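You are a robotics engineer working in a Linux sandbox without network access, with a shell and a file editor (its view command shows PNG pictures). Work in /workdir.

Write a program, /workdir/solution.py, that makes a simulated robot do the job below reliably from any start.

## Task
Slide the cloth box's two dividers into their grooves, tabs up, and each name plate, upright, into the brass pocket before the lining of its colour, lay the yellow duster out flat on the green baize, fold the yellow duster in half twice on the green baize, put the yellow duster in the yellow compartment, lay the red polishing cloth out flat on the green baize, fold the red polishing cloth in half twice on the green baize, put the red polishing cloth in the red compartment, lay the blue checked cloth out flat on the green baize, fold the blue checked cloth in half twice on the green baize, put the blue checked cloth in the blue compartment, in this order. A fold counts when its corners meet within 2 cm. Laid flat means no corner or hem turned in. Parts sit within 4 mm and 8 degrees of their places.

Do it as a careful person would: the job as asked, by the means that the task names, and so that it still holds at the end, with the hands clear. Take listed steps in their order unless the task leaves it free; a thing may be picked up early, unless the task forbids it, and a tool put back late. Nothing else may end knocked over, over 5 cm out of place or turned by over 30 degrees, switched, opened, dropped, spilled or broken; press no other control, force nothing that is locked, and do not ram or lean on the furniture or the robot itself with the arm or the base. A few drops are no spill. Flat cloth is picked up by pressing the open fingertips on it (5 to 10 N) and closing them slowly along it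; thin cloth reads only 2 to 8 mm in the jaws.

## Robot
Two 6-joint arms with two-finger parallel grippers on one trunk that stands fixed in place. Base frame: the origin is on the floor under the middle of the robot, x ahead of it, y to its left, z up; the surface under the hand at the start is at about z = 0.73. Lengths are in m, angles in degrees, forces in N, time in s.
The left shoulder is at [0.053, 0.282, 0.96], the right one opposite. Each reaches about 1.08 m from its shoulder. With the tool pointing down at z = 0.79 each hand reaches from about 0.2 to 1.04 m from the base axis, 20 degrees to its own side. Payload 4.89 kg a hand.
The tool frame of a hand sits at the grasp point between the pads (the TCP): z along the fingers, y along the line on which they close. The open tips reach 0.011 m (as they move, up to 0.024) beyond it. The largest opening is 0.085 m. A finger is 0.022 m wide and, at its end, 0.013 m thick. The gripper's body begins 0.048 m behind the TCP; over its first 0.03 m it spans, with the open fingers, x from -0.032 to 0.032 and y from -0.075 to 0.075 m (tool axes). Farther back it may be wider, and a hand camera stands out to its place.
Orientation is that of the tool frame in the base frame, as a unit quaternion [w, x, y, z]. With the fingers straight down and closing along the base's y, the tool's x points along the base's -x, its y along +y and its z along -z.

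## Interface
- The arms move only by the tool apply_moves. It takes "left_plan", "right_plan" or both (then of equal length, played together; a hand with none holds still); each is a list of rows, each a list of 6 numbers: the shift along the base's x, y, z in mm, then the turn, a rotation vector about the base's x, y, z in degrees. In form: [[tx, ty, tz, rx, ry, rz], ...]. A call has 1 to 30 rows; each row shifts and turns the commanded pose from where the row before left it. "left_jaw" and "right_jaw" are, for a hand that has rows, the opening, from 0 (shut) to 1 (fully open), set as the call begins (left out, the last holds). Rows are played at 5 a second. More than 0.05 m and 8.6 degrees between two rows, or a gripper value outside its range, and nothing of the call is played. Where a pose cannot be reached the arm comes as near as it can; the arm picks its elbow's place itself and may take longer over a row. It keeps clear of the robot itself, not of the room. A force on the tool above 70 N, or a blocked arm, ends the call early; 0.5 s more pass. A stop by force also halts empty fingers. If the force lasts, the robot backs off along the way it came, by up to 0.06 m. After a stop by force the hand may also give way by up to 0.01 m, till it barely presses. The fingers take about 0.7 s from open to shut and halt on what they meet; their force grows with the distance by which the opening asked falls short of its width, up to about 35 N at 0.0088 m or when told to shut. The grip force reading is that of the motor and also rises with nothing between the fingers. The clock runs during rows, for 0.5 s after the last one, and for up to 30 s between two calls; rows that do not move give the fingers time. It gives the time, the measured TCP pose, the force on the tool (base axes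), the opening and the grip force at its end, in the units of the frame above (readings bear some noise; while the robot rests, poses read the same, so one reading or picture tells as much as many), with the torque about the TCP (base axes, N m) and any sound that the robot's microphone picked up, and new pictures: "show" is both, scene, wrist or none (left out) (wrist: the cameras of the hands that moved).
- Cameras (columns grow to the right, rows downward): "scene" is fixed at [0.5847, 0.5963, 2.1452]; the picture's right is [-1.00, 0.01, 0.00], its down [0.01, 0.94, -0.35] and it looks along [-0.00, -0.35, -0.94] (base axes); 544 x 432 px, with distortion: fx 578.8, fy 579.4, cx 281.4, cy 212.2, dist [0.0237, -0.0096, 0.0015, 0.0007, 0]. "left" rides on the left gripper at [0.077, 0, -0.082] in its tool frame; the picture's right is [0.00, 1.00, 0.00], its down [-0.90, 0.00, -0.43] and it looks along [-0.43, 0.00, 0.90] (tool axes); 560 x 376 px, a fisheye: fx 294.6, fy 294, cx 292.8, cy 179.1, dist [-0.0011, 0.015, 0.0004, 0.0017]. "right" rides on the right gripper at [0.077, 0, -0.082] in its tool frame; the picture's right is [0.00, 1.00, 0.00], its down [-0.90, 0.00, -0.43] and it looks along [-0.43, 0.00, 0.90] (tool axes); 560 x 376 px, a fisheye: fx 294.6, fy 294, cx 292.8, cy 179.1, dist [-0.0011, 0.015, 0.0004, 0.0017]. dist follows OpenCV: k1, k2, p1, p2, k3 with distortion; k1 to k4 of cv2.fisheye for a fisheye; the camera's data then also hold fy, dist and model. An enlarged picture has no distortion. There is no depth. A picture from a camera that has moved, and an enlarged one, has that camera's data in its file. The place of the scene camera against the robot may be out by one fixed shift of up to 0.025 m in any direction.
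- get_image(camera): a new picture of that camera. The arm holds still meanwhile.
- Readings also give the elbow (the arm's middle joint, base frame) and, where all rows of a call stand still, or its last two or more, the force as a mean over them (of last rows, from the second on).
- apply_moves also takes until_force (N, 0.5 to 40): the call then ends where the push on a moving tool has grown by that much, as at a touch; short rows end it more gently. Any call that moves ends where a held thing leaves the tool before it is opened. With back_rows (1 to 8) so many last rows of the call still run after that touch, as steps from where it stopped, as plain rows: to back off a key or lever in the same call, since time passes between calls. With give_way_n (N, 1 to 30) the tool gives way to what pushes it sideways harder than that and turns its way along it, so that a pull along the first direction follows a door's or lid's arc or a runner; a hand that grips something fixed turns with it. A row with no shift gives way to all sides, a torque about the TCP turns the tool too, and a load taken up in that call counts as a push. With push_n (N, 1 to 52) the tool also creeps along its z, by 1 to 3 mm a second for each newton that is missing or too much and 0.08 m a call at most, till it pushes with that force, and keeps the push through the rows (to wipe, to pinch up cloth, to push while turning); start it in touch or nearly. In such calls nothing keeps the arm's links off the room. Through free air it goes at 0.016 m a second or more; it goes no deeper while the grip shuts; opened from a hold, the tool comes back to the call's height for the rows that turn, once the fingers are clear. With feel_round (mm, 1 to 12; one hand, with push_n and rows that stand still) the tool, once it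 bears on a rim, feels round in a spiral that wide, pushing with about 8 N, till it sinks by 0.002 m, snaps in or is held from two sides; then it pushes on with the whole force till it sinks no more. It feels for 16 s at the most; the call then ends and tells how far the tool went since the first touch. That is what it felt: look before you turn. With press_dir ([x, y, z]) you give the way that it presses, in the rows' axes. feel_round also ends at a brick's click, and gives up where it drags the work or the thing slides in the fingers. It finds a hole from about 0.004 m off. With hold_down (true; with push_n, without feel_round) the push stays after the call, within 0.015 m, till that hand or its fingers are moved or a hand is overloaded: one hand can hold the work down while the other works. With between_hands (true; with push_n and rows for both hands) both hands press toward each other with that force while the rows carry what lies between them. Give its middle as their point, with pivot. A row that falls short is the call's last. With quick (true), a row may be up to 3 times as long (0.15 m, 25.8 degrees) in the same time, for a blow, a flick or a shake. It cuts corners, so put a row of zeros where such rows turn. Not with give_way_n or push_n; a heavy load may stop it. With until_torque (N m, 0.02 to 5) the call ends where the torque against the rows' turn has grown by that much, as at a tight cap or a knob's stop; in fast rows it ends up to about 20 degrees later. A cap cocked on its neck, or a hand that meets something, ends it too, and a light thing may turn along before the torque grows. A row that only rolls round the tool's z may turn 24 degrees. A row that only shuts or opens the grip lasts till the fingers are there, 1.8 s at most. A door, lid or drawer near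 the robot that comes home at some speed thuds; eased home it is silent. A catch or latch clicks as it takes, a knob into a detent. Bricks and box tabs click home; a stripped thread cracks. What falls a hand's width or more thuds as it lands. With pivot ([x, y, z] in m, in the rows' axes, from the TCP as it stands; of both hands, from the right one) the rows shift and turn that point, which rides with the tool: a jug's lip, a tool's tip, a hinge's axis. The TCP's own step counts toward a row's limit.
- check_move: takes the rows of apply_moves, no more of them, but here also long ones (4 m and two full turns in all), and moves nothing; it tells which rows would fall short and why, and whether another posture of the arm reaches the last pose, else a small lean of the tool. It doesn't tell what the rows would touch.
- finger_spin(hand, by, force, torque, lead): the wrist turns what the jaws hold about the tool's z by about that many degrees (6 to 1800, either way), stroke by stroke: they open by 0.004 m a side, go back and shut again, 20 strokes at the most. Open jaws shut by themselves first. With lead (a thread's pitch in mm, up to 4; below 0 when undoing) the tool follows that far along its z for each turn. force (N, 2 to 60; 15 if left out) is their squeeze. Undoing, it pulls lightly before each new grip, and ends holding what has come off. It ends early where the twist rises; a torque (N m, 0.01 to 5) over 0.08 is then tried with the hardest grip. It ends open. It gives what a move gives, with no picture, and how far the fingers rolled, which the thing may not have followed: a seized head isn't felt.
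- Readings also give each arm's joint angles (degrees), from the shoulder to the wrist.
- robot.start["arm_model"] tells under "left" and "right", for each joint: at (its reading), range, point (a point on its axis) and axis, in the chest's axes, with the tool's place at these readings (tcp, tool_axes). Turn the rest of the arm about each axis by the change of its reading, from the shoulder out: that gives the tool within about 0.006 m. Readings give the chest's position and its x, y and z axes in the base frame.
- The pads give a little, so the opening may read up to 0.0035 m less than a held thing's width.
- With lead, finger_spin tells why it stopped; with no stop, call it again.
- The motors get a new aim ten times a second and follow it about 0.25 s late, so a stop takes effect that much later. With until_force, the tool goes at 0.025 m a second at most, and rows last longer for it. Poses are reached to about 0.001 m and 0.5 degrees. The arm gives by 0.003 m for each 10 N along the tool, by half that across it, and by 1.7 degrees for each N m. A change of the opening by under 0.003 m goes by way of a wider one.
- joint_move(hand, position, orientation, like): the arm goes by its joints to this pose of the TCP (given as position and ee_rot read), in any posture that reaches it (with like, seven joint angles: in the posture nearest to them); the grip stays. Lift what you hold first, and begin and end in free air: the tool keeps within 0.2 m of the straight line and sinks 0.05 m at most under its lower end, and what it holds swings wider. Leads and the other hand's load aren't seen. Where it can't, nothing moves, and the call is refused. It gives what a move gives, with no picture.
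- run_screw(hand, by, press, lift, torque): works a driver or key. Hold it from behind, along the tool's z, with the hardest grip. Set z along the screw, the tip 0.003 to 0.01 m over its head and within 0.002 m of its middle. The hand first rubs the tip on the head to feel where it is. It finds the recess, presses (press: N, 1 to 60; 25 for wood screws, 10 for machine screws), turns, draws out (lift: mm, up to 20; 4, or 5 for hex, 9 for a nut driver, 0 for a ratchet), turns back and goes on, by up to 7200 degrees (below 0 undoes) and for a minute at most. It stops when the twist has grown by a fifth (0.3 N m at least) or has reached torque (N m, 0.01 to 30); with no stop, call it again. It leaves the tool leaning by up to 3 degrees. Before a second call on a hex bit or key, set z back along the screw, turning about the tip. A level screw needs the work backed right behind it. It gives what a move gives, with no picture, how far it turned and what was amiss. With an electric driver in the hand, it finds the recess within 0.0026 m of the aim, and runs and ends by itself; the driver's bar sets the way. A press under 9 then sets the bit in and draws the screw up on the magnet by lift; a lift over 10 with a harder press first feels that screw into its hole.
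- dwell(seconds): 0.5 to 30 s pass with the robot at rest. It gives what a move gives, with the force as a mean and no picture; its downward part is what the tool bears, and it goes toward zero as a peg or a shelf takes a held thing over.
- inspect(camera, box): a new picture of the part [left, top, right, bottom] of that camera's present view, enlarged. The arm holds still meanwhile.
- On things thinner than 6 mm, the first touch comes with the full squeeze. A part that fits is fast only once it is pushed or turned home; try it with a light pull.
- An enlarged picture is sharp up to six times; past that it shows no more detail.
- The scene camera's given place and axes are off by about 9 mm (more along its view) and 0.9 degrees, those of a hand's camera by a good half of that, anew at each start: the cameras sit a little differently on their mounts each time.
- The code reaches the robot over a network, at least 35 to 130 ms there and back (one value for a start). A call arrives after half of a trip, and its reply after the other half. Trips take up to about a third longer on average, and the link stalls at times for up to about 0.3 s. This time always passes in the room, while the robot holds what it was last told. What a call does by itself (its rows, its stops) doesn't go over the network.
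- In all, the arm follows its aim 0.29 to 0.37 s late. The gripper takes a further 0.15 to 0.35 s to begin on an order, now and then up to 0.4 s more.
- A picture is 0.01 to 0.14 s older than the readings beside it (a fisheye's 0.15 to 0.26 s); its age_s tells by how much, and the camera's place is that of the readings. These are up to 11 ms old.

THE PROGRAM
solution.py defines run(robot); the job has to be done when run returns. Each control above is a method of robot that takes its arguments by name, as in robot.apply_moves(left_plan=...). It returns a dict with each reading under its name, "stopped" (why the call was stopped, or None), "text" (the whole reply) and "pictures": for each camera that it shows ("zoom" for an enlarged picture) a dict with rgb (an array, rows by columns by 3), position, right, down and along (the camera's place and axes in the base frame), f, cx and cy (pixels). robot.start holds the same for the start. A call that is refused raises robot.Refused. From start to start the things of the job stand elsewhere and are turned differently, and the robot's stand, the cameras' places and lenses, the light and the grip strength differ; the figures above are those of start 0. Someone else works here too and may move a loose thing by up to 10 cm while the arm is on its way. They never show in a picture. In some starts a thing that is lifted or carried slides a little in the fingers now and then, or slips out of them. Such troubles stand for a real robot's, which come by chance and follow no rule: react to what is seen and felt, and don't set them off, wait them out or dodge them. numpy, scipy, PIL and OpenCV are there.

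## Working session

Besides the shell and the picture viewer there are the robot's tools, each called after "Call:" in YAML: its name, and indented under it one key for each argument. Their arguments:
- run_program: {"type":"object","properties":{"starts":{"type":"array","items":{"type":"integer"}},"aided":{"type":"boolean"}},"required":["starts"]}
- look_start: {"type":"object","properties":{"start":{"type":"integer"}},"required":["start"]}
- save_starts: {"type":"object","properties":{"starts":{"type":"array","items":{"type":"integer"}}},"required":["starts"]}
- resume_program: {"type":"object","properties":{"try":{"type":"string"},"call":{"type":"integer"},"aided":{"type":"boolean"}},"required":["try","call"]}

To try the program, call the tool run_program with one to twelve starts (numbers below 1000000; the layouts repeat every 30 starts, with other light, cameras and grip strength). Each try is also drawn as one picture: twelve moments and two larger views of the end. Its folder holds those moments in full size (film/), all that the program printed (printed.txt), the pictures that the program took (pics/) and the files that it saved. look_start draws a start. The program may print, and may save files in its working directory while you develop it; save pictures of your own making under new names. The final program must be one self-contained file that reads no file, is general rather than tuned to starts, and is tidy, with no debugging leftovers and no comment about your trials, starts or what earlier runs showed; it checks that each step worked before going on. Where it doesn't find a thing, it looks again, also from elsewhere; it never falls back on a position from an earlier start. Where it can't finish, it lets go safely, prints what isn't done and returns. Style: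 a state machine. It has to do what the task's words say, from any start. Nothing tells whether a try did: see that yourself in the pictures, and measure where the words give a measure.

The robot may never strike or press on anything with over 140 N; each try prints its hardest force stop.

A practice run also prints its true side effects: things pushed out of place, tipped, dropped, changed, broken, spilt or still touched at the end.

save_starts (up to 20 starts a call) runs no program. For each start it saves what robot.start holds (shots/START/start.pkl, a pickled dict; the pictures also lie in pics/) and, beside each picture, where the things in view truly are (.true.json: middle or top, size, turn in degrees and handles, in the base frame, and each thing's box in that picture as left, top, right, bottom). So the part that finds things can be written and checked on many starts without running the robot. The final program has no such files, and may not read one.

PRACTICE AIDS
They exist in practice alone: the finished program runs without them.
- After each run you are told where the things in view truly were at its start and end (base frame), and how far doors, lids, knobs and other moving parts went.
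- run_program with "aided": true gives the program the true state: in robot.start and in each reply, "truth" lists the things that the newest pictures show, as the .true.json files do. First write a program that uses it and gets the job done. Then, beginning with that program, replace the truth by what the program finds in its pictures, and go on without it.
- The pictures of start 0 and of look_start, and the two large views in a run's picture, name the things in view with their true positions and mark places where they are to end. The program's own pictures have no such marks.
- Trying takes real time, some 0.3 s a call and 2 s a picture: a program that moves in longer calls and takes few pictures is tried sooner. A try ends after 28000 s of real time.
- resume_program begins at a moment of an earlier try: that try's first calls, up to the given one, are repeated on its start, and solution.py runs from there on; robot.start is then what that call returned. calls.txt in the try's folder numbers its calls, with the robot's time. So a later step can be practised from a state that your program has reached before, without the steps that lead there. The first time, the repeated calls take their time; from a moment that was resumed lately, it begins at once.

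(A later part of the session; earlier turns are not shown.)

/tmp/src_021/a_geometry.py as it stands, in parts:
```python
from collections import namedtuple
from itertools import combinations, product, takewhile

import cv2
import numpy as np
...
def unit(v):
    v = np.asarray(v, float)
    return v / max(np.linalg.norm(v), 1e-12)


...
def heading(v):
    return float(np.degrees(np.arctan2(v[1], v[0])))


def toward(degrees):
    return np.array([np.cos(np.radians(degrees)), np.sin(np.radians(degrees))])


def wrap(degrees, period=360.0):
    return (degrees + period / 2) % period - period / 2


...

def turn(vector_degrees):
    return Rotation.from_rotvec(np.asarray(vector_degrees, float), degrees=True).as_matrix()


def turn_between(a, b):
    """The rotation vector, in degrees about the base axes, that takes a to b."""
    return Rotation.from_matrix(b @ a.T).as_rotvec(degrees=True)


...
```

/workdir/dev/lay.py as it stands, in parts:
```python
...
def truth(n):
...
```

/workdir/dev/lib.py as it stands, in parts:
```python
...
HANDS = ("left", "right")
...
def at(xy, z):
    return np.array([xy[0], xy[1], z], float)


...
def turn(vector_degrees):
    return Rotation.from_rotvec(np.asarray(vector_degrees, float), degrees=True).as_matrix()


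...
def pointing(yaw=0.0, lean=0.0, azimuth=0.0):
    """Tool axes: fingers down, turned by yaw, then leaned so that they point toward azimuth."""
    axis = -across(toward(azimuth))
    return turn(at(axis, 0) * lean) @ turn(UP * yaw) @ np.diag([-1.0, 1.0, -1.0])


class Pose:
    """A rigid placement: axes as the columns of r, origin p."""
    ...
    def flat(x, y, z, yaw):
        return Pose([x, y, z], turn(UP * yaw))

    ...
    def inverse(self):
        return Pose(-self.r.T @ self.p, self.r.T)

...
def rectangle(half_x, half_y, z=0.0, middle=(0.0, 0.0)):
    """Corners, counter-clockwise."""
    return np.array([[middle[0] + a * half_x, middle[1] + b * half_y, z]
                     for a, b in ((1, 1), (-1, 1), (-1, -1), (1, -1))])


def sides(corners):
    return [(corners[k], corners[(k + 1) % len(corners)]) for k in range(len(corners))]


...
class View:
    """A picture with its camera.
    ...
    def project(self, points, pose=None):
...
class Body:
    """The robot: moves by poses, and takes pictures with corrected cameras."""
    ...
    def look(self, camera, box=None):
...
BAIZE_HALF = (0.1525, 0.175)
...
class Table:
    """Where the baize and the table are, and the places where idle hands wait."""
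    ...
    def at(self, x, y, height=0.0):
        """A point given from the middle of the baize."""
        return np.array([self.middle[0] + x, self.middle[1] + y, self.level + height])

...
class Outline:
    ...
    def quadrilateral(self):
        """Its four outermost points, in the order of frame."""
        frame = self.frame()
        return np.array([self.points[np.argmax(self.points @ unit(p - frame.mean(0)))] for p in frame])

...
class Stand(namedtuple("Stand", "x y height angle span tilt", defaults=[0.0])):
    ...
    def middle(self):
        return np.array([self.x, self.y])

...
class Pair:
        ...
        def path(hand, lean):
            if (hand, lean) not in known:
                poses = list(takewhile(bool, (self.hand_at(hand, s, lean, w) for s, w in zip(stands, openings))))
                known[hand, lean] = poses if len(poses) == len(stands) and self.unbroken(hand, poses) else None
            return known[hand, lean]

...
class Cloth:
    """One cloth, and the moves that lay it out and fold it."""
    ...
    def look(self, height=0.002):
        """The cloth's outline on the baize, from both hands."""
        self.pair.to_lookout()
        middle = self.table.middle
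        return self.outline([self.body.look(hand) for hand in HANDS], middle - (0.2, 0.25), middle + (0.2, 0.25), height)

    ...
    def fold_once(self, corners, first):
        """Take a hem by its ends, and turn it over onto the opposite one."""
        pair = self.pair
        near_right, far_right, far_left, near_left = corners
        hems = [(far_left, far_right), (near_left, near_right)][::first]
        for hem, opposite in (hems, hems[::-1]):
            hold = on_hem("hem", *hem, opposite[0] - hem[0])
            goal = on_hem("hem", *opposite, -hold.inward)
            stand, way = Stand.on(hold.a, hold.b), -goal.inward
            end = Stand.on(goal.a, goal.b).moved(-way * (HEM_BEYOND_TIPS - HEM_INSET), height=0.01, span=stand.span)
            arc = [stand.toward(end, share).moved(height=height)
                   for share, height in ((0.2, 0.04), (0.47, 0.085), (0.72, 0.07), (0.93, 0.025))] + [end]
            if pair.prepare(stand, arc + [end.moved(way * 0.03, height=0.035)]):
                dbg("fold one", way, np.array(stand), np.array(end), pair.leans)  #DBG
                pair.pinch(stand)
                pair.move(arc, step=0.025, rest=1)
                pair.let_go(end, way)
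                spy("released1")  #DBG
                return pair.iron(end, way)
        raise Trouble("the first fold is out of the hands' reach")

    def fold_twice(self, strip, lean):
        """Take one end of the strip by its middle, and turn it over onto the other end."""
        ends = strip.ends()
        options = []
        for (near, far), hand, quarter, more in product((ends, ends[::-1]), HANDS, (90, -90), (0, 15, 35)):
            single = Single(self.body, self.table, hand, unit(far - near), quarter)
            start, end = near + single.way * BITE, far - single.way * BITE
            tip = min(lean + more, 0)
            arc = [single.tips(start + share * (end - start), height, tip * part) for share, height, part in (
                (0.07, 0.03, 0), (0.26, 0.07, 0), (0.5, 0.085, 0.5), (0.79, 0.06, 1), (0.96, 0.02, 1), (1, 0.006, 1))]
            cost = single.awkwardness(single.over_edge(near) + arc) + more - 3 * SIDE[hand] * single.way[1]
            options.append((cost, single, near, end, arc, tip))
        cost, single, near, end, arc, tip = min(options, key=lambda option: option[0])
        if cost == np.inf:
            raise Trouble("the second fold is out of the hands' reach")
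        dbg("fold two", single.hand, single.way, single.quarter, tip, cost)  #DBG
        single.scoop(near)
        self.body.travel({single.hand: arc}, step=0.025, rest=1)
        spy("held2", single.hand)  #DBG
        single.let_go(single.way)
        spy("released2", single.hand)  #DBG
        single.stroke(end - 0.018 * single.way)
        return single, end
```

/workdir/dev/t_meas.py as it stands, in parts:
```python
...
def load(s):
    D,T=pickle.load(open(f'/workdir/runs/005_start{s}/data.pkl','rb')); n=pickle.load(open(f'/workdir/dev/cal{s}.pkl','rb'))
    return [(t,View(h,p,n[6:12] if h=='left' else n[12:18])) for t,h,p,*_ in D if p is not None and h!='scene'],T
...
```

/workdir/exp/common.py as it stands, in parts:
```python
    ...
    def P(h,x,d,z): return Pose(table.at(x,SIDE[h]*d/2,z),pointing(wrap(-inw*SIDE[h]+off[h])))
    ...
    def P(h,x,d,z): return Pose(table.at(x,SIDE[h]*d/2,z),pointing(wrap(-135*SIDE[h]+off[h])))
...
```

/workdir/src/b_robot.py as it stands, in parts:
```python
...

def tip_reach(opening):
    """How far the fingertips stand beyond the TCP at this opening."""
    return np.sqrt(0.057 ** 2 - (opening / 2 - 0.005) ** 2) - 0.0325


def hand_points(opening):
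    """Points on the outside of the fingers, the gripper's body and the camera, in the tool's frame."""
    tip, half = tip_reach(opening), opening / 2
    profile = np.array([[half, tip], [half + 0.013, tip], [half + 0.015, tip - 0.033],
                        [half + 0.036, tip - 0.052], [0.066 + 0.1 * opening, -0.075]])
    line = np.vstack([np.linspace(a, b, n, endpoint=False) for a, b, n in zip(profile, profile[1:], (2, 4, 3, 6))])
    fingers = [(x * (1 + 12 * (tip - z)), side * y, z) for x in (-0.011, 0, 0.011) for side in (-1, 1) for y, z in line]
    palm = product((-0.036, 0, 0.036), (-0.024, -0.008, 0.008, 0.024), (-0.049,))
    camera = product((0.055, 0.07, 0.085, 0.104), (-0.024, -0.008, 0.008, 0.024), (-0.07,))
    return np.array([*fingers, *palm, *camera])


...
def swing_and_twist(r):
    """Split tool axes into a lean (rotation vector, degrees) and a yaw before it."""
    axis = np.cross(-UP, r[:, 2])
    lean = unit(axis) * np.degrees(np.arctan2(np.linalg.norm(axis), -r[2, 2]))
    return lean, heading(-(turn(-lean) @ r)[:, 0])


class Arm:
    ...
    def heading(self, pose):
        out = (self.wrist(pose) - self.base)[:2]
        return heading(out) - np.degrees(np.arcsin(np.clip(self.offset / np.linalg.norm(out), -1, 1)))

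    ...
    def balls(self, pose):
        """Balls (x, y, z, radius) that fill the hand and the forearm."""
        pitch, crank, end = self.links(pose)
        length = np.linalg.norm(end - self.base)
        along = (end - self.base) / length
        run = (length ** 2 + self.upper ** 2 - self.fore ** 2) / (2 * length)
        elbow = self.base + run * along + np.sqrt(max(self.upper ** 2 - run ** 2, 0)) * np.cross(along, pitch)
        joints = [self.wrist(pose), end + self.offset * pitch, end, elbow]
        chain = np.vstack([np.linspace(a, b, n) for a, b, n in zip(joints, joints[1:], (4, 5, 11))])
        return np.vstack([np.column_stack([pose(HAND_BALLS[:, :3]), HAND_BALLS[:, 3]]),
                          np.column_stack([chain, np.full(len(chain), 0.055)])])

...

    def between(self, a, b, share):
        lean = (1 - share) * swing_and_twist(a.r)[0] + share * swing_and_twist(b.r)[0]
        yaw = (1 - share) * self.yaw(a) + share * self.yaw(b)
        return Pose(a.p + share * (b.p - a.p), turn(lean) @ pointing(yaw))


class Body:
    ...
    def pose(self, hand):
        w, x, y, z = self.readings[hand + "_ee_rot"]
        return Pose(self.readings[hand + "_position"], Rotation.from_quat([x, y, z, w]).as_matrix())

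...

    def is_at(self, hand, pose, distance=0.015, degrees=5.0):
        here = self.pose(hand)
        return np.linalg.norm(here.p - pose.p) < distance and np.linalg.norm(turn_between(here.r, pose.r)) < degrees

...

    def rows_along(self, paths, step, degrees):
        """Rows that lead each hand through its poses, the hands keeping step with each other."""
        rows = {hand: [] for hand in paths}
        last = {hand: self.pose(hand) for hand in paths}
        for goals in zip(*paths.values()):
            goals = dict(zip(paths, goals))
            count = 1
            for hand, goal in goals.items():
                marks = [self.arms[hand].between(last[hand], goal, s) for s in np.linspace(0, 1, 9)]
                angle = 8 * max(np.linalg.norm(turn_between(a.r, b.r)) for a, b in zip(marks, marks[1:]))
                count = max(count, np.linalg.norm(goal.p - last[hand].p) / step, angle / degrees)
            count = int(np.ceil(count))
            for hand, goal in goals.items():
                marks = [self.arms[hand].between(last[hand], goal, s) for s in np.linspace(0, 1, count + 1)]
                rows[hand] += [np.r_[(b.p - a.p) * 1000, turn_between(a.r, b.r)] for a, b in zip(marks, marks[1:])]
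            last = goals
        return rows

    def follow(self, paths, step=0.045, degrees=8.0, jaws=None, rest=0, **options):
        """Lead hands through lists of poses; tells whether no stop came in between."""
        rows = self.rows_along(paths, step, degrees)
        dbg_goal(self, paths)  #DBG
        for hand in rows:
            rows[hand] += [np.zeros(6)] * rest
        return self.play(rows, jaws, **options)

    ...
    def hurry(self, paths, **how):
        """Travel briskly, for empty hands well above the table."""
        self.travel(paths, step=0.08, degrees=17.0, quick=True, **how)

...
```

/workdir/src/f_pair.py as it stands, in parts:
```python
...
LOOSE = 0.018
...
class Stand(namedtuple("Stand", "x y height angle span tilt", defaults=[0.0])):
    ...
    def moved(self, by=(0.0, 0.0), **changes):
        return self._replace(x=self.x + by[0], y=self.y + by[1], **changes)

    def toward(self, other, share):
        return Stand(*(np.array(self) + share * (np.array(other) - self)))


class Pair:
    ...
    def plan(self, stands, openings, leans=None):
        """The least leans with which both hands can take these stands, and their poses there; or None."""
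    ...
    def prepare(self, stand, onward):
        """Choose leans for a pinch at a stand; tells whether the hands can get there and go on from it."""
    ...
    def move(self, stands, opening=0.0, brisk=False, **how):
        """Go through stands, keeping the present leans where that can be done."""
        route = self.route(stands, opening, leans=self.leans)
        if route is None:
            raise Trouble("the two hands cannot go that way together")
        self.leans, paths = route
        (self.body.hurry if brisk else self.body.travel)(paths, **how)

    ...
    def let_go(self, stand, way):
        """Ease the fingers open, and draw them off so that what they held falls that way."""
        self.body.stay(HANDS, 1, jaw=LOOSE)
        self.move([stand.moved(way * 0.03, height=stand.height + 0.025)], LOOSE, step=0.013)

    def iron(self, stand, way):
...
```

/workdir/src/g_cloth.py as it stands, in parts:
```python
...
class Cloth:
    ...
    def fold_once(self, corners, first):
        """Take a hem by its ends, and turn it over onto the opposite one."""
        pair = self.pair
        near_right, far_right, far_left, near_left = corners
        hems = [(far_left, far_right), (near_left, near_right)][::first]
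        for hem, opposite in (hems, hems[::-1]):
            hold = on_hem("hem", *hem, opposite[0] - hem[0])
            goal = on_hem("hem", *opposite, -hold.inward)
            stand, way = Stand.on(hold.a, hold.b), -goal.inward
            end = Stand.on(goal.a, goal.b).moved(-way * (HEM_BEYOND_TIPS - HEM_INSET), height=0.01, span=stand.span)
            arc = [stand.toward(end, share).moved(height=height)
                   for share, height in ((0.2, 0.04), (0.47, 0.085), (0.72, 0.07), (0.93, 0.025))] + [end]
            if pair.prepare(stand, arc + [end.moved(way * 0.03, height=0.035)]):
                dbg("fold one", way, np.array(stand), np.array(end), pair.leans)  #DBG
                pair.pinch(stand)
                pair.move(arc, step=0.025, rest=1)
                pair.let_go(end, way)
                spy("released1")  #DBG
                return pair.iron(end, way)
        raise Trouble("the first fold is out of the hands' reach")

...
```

```bash
cd /workdir && cat > dev/fake.py <<'EOF'
"""a kinematic stand-in for dry runs: perfect arms, flat painted world"""
import sys; sys.path.insert(0,'/workdir/dev')
import lib as L; from lib import *; from dbg import _S; _S['off']=True
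import pickle; from lay import truth
RGB={'yellow':(200,160,40),'red':(170,50,55),'blue':(50,90,170),'green':(45,95,65)}
class Fake:
    class Refused(Exception): pass
    def __init__(s,n):
        s.start=pickle.load(open(f'/workdir/shots/{n}/start.pkl','rb')); s.r=dict(s.start); s.T=truth(n); s.polys=[]; s.t=0; s.calls=0
        s.P={h:Pose(s.r[h+'_position'],pointing()) for h in HANDS}; s.w={h:0.085 for h in HANDS}
        s.cam={h:s.P[h].inverse()*View(h,s.start['pictures'][h]).given for h in HANDS}; s.trace=[]
    def apply_moves(s,**k):
        stopped=None
        for h in HANDS:
            rows=k.get(h+'_plan',[]); assert len(rows)<=30
            if 'until_force' in k and rows: rows=rows[:2]; stopped='touch'
            for r in rows:
                lim=3 if k.get('quick') else 1; assert np.linalg.norm(r[:3])<=50*lim+1e-6 and np.linalg.norm(r[3:])<=8.6*lim+1e-6,r
                s.P[h]=Pose(s.P[h].p+np.array(r[:3])/1000,turn(r[3:])@s.P[h].r)
            if h+'_jaw' in k: assert rows; s.w[h]=max(k[h+'_jaw']*0.085,0.003)
            x,y,z,w=Rotation.from_matrix(s.P[h].r).as_quat()
            s.r.update({h+'_position':s.P[h].p.tolist(),h+'_ee_rot':[w,x,y,z],h+'_opening':s.w[h],h+'_contact_force':[0,0,7 if 'push_n' in k else 0]})
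        s.t+=0.7+0.2*max(len(k.get(h+'_plan',[])) for h in HANDS); s.calls+=1; s.r.update(stopped=stopped,t=s.t,text=''); s.trace.append(dict(s.P)); return dict(s.r)
    def check_move(s,**k): return {'text':'every row is in reach'}
    def get_image(s,camera):
        p=dict(s.start['pictures'][camera]); c=s.P[camera]*s.cam[camera]
        p.update(position=c.p,right=c.r[:,0],down=c.r[:,1],along=c.r[:,2]); v=View(camera,p); im=np.full((376,560,3),190,np.uint8)
        b=np.array(s.T['green baize']['top'][:2])
        for col,poly in [('green',rectangle(*BAIZE_HALF,0,b))]+s.polys:
            pts=np.vstack([np.linspace(at(a,0.732),at(b,0.732),30) for a,b in sides(poly)]); cv2.fillPoly(im,[np.round(v.project(pts)*16).astype(np.int32)],RGB[col],cv2.LINE_AA,4)
        p['rgb']=im; return {'pictures':{camera:p}}
def make(n):
    R=Fake(n); body=Body(R); table=Table(body); T=R.T; table.middle=np.array(T['green baize']['top'][:2]); table.level=0.73; table.near=table.middle[0]-0.1675; body.wall=table.near+0.53
    c=np.array(T['yellow compartment']['top']); box=Pose.flat(c[0],c[1],table.level,T['cloth box']['yaw'])
    B=lambda P,x,y,hx,hy,h:(P*Pose([x,y,0]),np.array([hx,hy,h]))
    body.obstacles['box']=[B(box,0,0,0.269,0.0955,0.05)]+[B(box,x,-0.1,0.0435,0.0095,0.026) for x in (-0.176,0,0.176)]+[B(box,x,-0.0965,0.035,0.008,0.07) for x in (-0.176,0,0.176)]
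    return body,table,T
EOF
cat > dev/t_cloth.py <<'EOF'
from fake import *
import time,dbg as D
from multiprocessing import Pool
def one(n):
    body,table,T=make(n); R=body.robot; m=table.middle; out=[]; c=Cloth('red',body,table)
    L.dbg=lambda *a: out.append(' '.join(str(np.round(x,2) if isinstance(x,(float,np.ndarray)) else x) for x in a if not (isinstance(x,np.ndarray) and len(x)>2))) if a[0] in('hold','fold one','fold two') else None
    L.dbg_outline=lambda *a:None
    def attempt(name,poly,f):
        R.polys=[('red',np.array(poly)+m)]; t=time.time()
        try: f(c.look())
        except Trouble as e: out.append(f'!!{name} {e}')
        if time.time()-t>4: out.append(f'slow {name} {time.time()-t:.1f}')
    sq=lambda x0,x1,y0,y1:[(x0,y0),(x1,y0),(x1,y1),(x0,y1)]
    x=-0.02 if n in(7,16,28) else 0
    attempt('tri',[(0.09,-0.17),(0.09,0.17),(-0.08,0)],c.spread); c.tried=[]
    attempt('pack',sq(-0.135,0,-0.135,0),c.spread); c.tried=[]
    attempt('heap',[(0.03,-0.17),(0.04,0.1),(0,0.16),(-0.06,0.05),(-0.02,-0.17)],c.spread)
    attempt('small',sq(-0.05,0.05,-0.05,0.05),c.spread)
    for f in (1,-1): attempt('f1',sq(-0.135+x,0.135+x,-0.135,0.135),lambda o:c.fold_once(o.quadrilateral(),f))
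    for a in (-0.135,0): attempt('f2',sq(a+x,a+0.135+x,-0.135,0.135),lambda o:c.fold_twice(o,-35))
    return f'{n} {np.round(m,2)} '+' | '.join(out)
with Pool(4) as p:
    for l in p.map(one,range(30)): print(l.replace('fold ','').replace('  ',' '))
EOF
nproc; cd dev && time python3 t_cloth.py
```

```text
2
0 [0.62 0.04] hold leg False | hold leg False | hold leg False | one [1. 0.] (0, 0) | one [1. 0.] (0, 0) | two left [0. 1.] -90 -35 0.58 | two left [0. 1.] -90 -35 0.02
1 [ 0.62 -0.11] hold leg False | hold leg False | hold leg False | one [1. 0.] (0, 0) | one [1. 0.] (0, 0) | two right [ 0. -1.] 90 -35 0.08 | two right [ 0. -1.] 90 -35 -0.44
2 [ 0.57 -0.06] hold leg False | hold leg False | hold leg False | one [1. 0.] (0, 0) | one [1. 0.] (0, 0) | two right [ 0. -1.] 90 -35 0.69 | slow f2 4.2 | two right [ 0. -1.] 90 -35 0.08
3 [0.47 0.34] hold leg False | hold leg False | hold leg False | one [1. 0.] (20, 0) | one [1. 0.] (20, 0) | two left [0. 1.] -90 -35 1.79 | two left [0. 1.] -90 -35 0.57
4 [0.52 0.09] hold leg False | hold leg False | slow pack 4.8 | hold leg False | one [1. 0.] (0, 0) | one [1. 0.] (0, 0) | two left [0. 1.] -90 -35 0.76 | two left [0. 1.] -90 -35 0.08
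5 [0.52 0.09] hold leg False | hold leg False | hold leg False | one [1. 0.] (0, 0) | one [1. 0.] (0, 0) | two left [0. 1.] -90 -35 0.75 | two left [0. 1.] -90 -35 0.08
6 [ 0.52 -0.06] hold leg False | hold leg False | hold leg False | one [1. 0.] (0, 0) | one [1. 0.] (0, 0) | two right [ 0. -1.] 90 -35 0.97 | slow f2 4.1 | two right [ 0. -1.] 90 -35 0.28
7 [0.67 0.04] hold leg False | hold leg False | hold leg False | one [1. 0.] (0, 0) | one [1. 0.] (0, 0) | two left [0. 1.] -90 -35 0.45 | two left [0. 1.] -90 -35 -0.08
8 [0.52 0.09] hold leg False | hold leg False | hold leg False | one [1. 0.] (0, 0) | one [1. 0.] (0, 0) | two left [0. 1.] -90 -35 0.75 | two left [0. 1.] -90 -35 0.08
9 [0.57 0.04] hold leg False | hold leg False | hold leg False | one [1. 0.] (0, 0) | one [1. 0.] (0, 0) | two left [0. 1.] -90 -35 0.83 | two left [0. 1.] -90 -35 0.21
10 [0.52 0.09] hold leg False | hold leg False | slow pack 4.4 | hold leg False | one [1. 0.] (0, 0) | one [1. 0.] (0, 0) | two left [0. 1.] -90 -35 0.75 | two left [0. 1.] -90 -35 0.08
11 [ 0.47 -0.06] hold leg False | hold leg False | hold leg False | one [1. 0.] (0, 0) | slow f1 4.1 | one [1. 0.] (0, 0) | two right [ 0. -1.] 90 -35 1.29 | two right [ 0. -1.] 90 -35 0.52
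12 [ 0.52 -0.06] hold leg False | hold leg False | hold leg False | one [1. 0.] (0, 0) | slow f1 4.1 | one [1. 0.] (0, 0) | two right [ 0. -1.] 90 -35 0.97 | two right [ 0. -1.] 90 -35 0.28
13 [ 0.62 -0.01] hold leg False | hold leg False | hold leg False | one [ 1. -0.] (0, 0) | one [ 1. -0.] (0, 0) | two right [ 0. -1.] 90 -35 0.77 | two right [ 0. -1.] 90 -35 0.2
14 [ 0.57 -0.16] hold leg False | hold leg False | hold leg False | one [1. 0.] (0, 0) | one [1. 0.] (0, 0) | two right [ 0. -1.] 90 -35 -0.09 | two right [ 0. -1.] 90 -35 -0.63
15 [ 0.52 -0.01] hold leg False | hold leg False | hold leg False | one [1. 0.] (0, 0) | one [1. 0.] (0, 0) | two right [ 0. -1.] 90 -35 1.31 | two right [ 0. -1.] 90 -35 0.61
16 [ 0.62 -0.01] hold leg False | hold leg False | slow pack 4.4 | hold leg False | one [ 1. -0.] (0, 0) | one [ 1. -0.] (0, 0) | two right [ 0. -1.] 90 -35 0.87 | two right [ 0. -1.] 90 -35 0.27
17 [ 0.62 -0.11] hold leg False | hold leg False | hold leg False | one [1. 0.] (0, 0) | one [1. 0.] (0, 0) | two right [ 0. -1.] 90 -35 0.08 | two right [ 0. -1.] 90 -35 -0.44
18 [ 0.62 -0.01] hold leg False | hold leg False | slow pack 4.1 | hold leg False | one [1. 0.] (0, 0) | one [1. 0.] (0, 0) | two right [ 0. -1.] 90 -35 0.78 | two right [ 0. -1.] 90 -35 0.2
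19 [ 0.67 -0.06] hold leg False | hold leg False | hold leg False | one [1. 0.] (0, 0) | one [1. 0.] (0, 0) | two right [ 0. -1.] 90 -35 0.22 | two right [ 0. -1.] 90 -35 -0.27
20 [ 0.62 -0.01] hold leg False | hold leg False | hold leg False | one [1. 0.] (0, 0) | one [1. 0.] (0, 0) | two right [ 0. -1.] 90 -35 0.77 | two right [ 0. -1.] 90 -35 0.2
21 [0.62 0.04] hold leg False | hold leg False | slow pack 4.2 | hold leg False | one [1. 0.] (0, 0) | one [1. 0.] (0, 0) | two left [0. 1.] -90 -35 0.58 | two left [0. 1.] -90 -35 0.02
22 [ 0.52 -0.06] hold leg False | hold leg False | slow pack 4.1 | hold leg False | one [1. 0.] (0, 0) | one [1. 0.] (0, 0) | two right [ 0. -1.] 90 -35 0.97 | two right [ 0. -1.] 90 -35 0.29
23 [ 0.52 -0.06] hold leg False | hold leg False | slow pack 5.0 | hold leg False | one [1. 0.] (0, 0) | one [1. 0.] (0, 0) | two right [ 0. -1.] 90 -35 0.97 | two right [ 0. -1.] 90 -35 0.29
24 [ 0.57 -0.01] hold leg False | hold leg False | hold leg False | one [1. 0.] (0, 0) | one [1. 0.] (0, 0) | two right [ 0. -1.] 90 -35 1.03 | two right [ 0. -1.] 90 -35 0.39
25 [0.52 0.04] hold leg False | hold leg False | hold leg False | one [1. 0.] (0, 0) | one [1. 0.] (0, 0) | two left [0. 1.] -90 -35 1.12 | two left [0. 1.] -90 -35 0.42
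26 [ 0.57 -0.26] hold leg False | hold leg False | hold leg False | one [1. 0.] (0, 0) | one [1. 0.] (0, 0) | two right [ 0. -1.] 90 -35 -0.05 | two right [ 0. -1.] 90 -35 -0.73
27 [ 0.62 -0.01] hold leg False | hold leg False | hold leg False | one [1. 0.] (0, 0) | one [1. 0.] (0, 0) | two right [ 0. -1.] 90 -35 0.77 | two right [ 0. -1.] 90 -35 0.2
28 [ 0.52 -0.01] hold leg False | hold leg False | hold leg False | !!f1 the first is out of the hands' reach | !!f1 the first is out of the hands' reach | two right [ 0. -1.] 90 -35 1.44 | two right [ 0. -1.] 90 -35 0.7
29 [ 0.52 -0.01] hold leg False | hold leg False | hold leg False | one [1. 0.] (0, 0) | one [1. 0.] (0, 0) | two right [ 0. -1.] 90 -35 1.31 | two right [ 0. -1.] 90 -35 0.61
real	2m57.675s
user	5m23.737s
sys	0m16.113s
```

```bash
cd /workdir/dev && sed -e 's/^with Pool.*/import cProfile,pstats; cProfile.run("print(one(4))","\/tmp\/p"); pstats.Stats("\/tmp\/p").sort_stats("cumtime").print_stats(28)/' -e '/for l in p.map/d' t_cloth.py > t_prof.py && python3 t_prof.py | cut -c1-150 | tail -36
```

```text
         2836726 function calls (2835824 primitive calls) in 11.314 seconds

   Ordered by: cumulative time
   List reduced from 510 to 28 due to restriction <28>

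   ncalls  tottime  percall  cumtime  percall filename:lineno(function)
        1    0.000    0.000   11.314   11.314 {built-in method builtins.exec}
        1    0.001    0.001   11.314   11.314 <string>:1(<module>)
        1    0.000    0.000   11.313   11.313 /workdir/dev/t_prof.py:4(one)
        8    0.002    0.000   11.295    1.412 /workdir/dev/t_prof.py:8(attempt)
       67    0.061    0.001    5.377    0.080 /workdir/dev/lib.py:515(rows_along)
     3611    0.119    0.000    4.290    0.001 /workdir/dev/lib.py:434(between)
        8    0.001    0.000    4.226    0.528 /workdir/dev/lib.py:1168(look)
       51    0.001    0.000    3.661    0.072 /workdir/dev/lib.py:541(travel)
       51    0.002    0.000    3.617    0.071 /workdir/dev/lib.py:533(follow)
        4    0.000    0.000    3.461    0.865 /workdir/dev/lib.py:1223(spread)
    15174    0.487    0.000    3.331    0.000 /workdir/dev/lib.py:371(swing_and_twist)
        8    0.001    0.000    2.948    0.368 /workdir/dev/lib.py:1164(outline)
        8    0.110    0.014    2.880    0.360 /workdir/dev/lib.py:783(__init__)
       30    0.001    0.000    2.810    0.094 /workdir/dev/lib.py:987(move)
     7952    0.041    0.000    2.346    0.000 /workdir/dev/lib.py:429(yaw)
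        6    0.000    0.000    1.982    0.330 /workdir/dev/lib.py:978(prepare)
        3    0.000    0.000    1.971    0.657 /workdir/dev/lib.py:1241(lay)
       16    0.001    0.000    1.909    0.119 /workdir/dev/lib.py:473(passable)
        2    0.000    0.000    1.875    0.937 /workdir/dev/t_prof.py:20(<lambda>)
        2    0.006    0.003    1.875    0.937 /workdir/dev/lib.py:1285(fold_twice)
        2    0.000    0.000    1.731    0.866 /workdir/dev/t_prof.py:19(<lambda>)
        2    0.000    0.000    1.730    0.865 /workdir/dev/lib.py:1264(fold_once)
       16    0.181    0.011    1.368    0.086 /workdir/dev/lib.py:183(sees)
       64    0.651    0.010    1.218    0.019 /workdir/dev/lib.py:136(project)
       52    0.003    0.000    1.218    0.023 /workdir/dev/lib.py:943(plan)
        8    0.000    0.000    1.108    0.138 /workdir/dev/lib.py:995(to_lookout)
```

```bash
cd /workdir && python3 - <<'EOF'
p='src/a_geometry.py'; s=open(p).read()
s=s.replace('''    v = np.asarray(v, float)
    return v / max(np.linalg.norm(v), 1e-12)
''','''    return np.asarray(v, float) / max(hypot(*v), 1e-12)


def cross(a, b):
    return np.array([a[1] * b[2] - a[2] * b[1], a[2] * b[0] - a[0] * b[2], a[0] * b[1] - a[1] * b[0]])
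''',1)
s=s.replace("from itertools import combinations, product, takewhile\n","from itertools import combinations, product, takewhile\nfrom math import atan2, cos, degrees, hypot, radians, sin\n",1)
s=s.replace("return float(np.degrees(np.arctan2(v[1], v[0])))","return degrees(atan2(v[1], v[0]))")
s=s.replace('''def toward(degrees):
    return np.array([np.cos(np.radians(degrees)), np.sin(np.radians(degrees))])''','''def toward(angle):
    return np.array([cos(radians(angle)), sin(radians(angle))])''')
s=s.replace('''def wrap(degrees, period=360.0):
    return (degrees + period / 2)''','''def wrap(angle, period=360.0):
    return (angle + period / 2)''')
s=s.replace('''def turn(vector_degrees):
    return Rotation.from_rotvec(np.asarray(vector_degrees, float), degrees=True).as_matrix()''','''def turn(vector):
    """The matrix of a rotation vector in degrees."""
    return cv2.Rodrigues(np.radians(np.asarray(vector, float)))[0]''')
s=s.replace("return Rotation.from_matrix(b @ a.T).as_rotvec(degrees=True)","return np.degrees(cv2.Rodrigues(b @ a.T)[0][:, 0])")
open(p,'w').write(s)
p='src/b_robot.py'; s=open(p).read()
s=s.replace("np.cross(","cross(")
s=s.replace("lean = unit(axis) * np.degrees(np.arctan2(np.linalg.norm(axis), -r[2, 2]))","lean = unit(axis) * degrees(atan2(hypot(*axis), -r[2, 2]))")
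s=s.replace("return heading(out) - np.degrees(np.arcsin(np.clip(self.offset / np.linalg.norm(out), -1, 1)))","return heading(out) - degrees(np.arcsin(self.offset / max(hypot(*out), abs(self.offset))))")
s=s.replace('''    def between(self, a, b, share):
        lean = (1 - share) * swing_and_twist(a.r)[0] + share * swing_and_twist(b.r)[0]
        yaw = (1 - share) * self.yaw(a) + share * self.yaw(b)
        return Pose(a.p + share * (b.p - a.p), turn(lean) @ pointing(yaw))
''','''    def between(self, a, b, steps):
        """Poses from a to b, both included, in equal steps."""
        ends = [np.r_[pose.p, swing_and_twist(pose.r)[0], self.yaw(pose)] for pose in (a, b)]
        return [Pose(n[:3], turn(n[3:6]) @ pointing(n[6])) for n in np.linspace(*ends, steps + 1)]
''')
s=s.replace("def is_at(self, hand, pose, distance=0.015, degrees=5.0):","def is_at(self, hand, pose, distance=0.015, angle=5.0):").replace("pose.r)) < degrees","pose.r)) < angle")
s=s.replace("def rows_along(self, paths, step, degrees):","def rows_along(self, paths, step, swing):").replace("angle / degrees)","angle / swing)")
s=s.replace("marks = [self.arms[hand].between(last[hand], goal, s) for s in np.linspace(0, 1, 9)]","marks = self.arms[hand].between(last[hand], goal, 4)").replace("angle = 8 * max(","angle = 4.1 * max(")
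s=s.replace("marks = [self.arms[hand].between(last[hand], goal, s) for s in np.linspace(0, 1, count + 1)]","marks = self.arms[hand].between(last[hand], goal, count)")
s=s.replace("step=0.045, degrees=8.0,","step=0.045, swing=8.0,").replace("self.rows_along(paths, step, degrees)","self.rows_along(paths, step, swing)").replace("degrees=17.0","swing=17.0")
s=s.replace('''        chain = np.vstack([np.linspace(a, b, n) for a, b, n in zip(joints, joints[1:], (4, 5, 11))])
''','''        chain = CHAIN @ joints
''').replace('''

def tip_reach(''','''CHAIN = np.vstack([np.linspace(a, b, n) for a, b, n in zip(np.eye(4), np.eye(4)[1:], (4, 5, 11))])


def tip_reach(''',1)
s=s.replace("def hand_points(opening):","@lru_cache(maxsize=64)\ndef hand_points(opening):")
open(p,'w').write(s)
p='src/a_geometry.py'; s=open(p).read()
s=s.replace("from itertools","from functools import lru_cache\nfrom itertools",1); open(p,'w').write(s)
p='src/f_pair.py'; s=open(p).read()
s=s.replace('''        self.move([stand.moved(way * 0.03, height=stand.height + 0.025)], LOOSE, step=0.013)
''','''        offs = [stand.moved(way * far, height=stand.height + 0.025) for far in (0.03, 0.02, 0.01, 0.0)]
        self.move([next((off for off in offs if self.plan([off], [LOOSE])), offs[-1])], LOOSE, step=0.013)
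''')
open(p,'w').write(s)
p='src/g_cloth.py'; s=open(p).read()
s=s.replace("pair.prepare(stand, arc + [end.moved(way * 0.03, height=0.035)])","pair.prepare(stand, arc)")
open(p,'w').write(s)
EOF
python3 build.py exp/cm.py exp/e17.py && cd dev && python3 t_prof.py | cut -c1-150 | sed -n '1,4p;10,22p'; sed -i 's/range(30))/(3,7,11,16,19,26,28,0))/;s/Pool(4)/Pool(2)/' t_cloth.py; python3 t_cloth.py
```

```text
4 [0.52 0.09] hold leg False | hold leg False | hold leg False | fold one [1. 0.] (0, 0) | fold one [1. 0.] (0, 0) | fold two left [0. 1.] -90 -35 0.7
Mon Dec 21 19:54:28 2026    /tmp/p

         660110 function calls (659208 primitive calls) in 6.169 seconds
        1    0.000    0.000    6.170    6.170 {built-in method builtins.exec}
        1    0.001    0.001    6.169    6.169 <string>:1(<module>)
        1    0.000    0.000    6.169    6.169 /workdir/dev/t_prof.py:4(one)
        8    0.003    0.000    6.152    0.769 /workdir/dev/t_prof.py:8(attempt)
        8    0.001    0.000    3.610    0.451 /workdir/dev/lib.py:1177(look)
        8    0.001    0.000    3.186    0.398 /workdir/dev/lib.py:1173(outline)
        8    0.121    0.015    3.100    0.387 /workdir/dev/lib.py:791(__init__)
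       16    0.193    0.012    1.461    0.091 /workdir/dev/lib.py:189(sees)
       64    0.671    0.010    1.267    0.020 /workdir/dev/lib.py:142(project)
        4    0.000    0.000    1.063    0.266 /workdir/dev/lib.py:1232(spread)
        2    0.000    0.000    0.983    0.491 /workdir/dev/t_prof.py:20(<lambda>)
        2    0.008    0.004    0.982    0.491 /workdir/dev/lib.py:1294(fold_twice)
       16    0.048    0.003    0.889    0.056 /workdir/dev/lib.py:202(colours)
3 [0.47 0.34] hold leg False | hold leg False | hold leg False | one [1. 0.] (20, 0) | one [1. 0.] (20, 0) | two left [0. 1.] -90 -35 1.79 | two left [0. 1.] -90 -35 0.57
7 [0.67 0.04] hold leg False | hold leg False | hold leg False | one [1. 0.] (0, 0) | one [1. 0.] (0, 0) | two left [0. 1.] -90 -35 0.45 | two left [0. 1.] -90 -35 -0.08
11 [ 0.47 -0.06] hold leg False | hold leg False | hold leg False | one [1. 0.] (0, 0) | one [1. 0.] (0, 0) | two right [ 0. -1.] 90 -35 1.29 | two right [ 0. -1.] 90 -35 0.52
16 [ 0.62 -0.01] hold leg False | hold leg False | hold leg False | one [ 1. -0.] (0, 0) | one [ 1. -0.] (0, 0) | two right [ 0. -1.] 90 -35 0.87 | two right [ 0. -1.] 90 -35 0.27
19 [ 0.67 -0.06] hold leg False | hold leg False | hold leg False | one [1. 0.] (0, 0) | one [1. 0.] (0, 0) | two right [ 0. -1.] 90 -35 0.22 | two right [ 0. -1.] 90 -35 -0.27
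26 [ 0.57 -0.26] hold leg False | hold leg False | hold leg False | one [1. 0.] (0, 0) | one [1. 0.] (0, 0) | two right [ 0. -1.] 90 -35 -0.05 | two right [ 0. -1.] 90 -35 -0.73
28 [ 0.52 -0.01] hold leg False | hold leg False | hold leg False | one [1. 0.] (0, 0) | one [1. 0.] (0, 0) | two right [ 0. -1.] 90 -35 1.44 | two right [ 0. -1.] 90 -35 0.7
0 [0.62 0.04] hold leg False | hold leg False | hold leg False | one [1. 0.] (0, 0) | one [1. 0.] (0, 0) | two left [0. 1.] -90 -35 0.58 | two left [0. 1.] -90 -35 0.02
```

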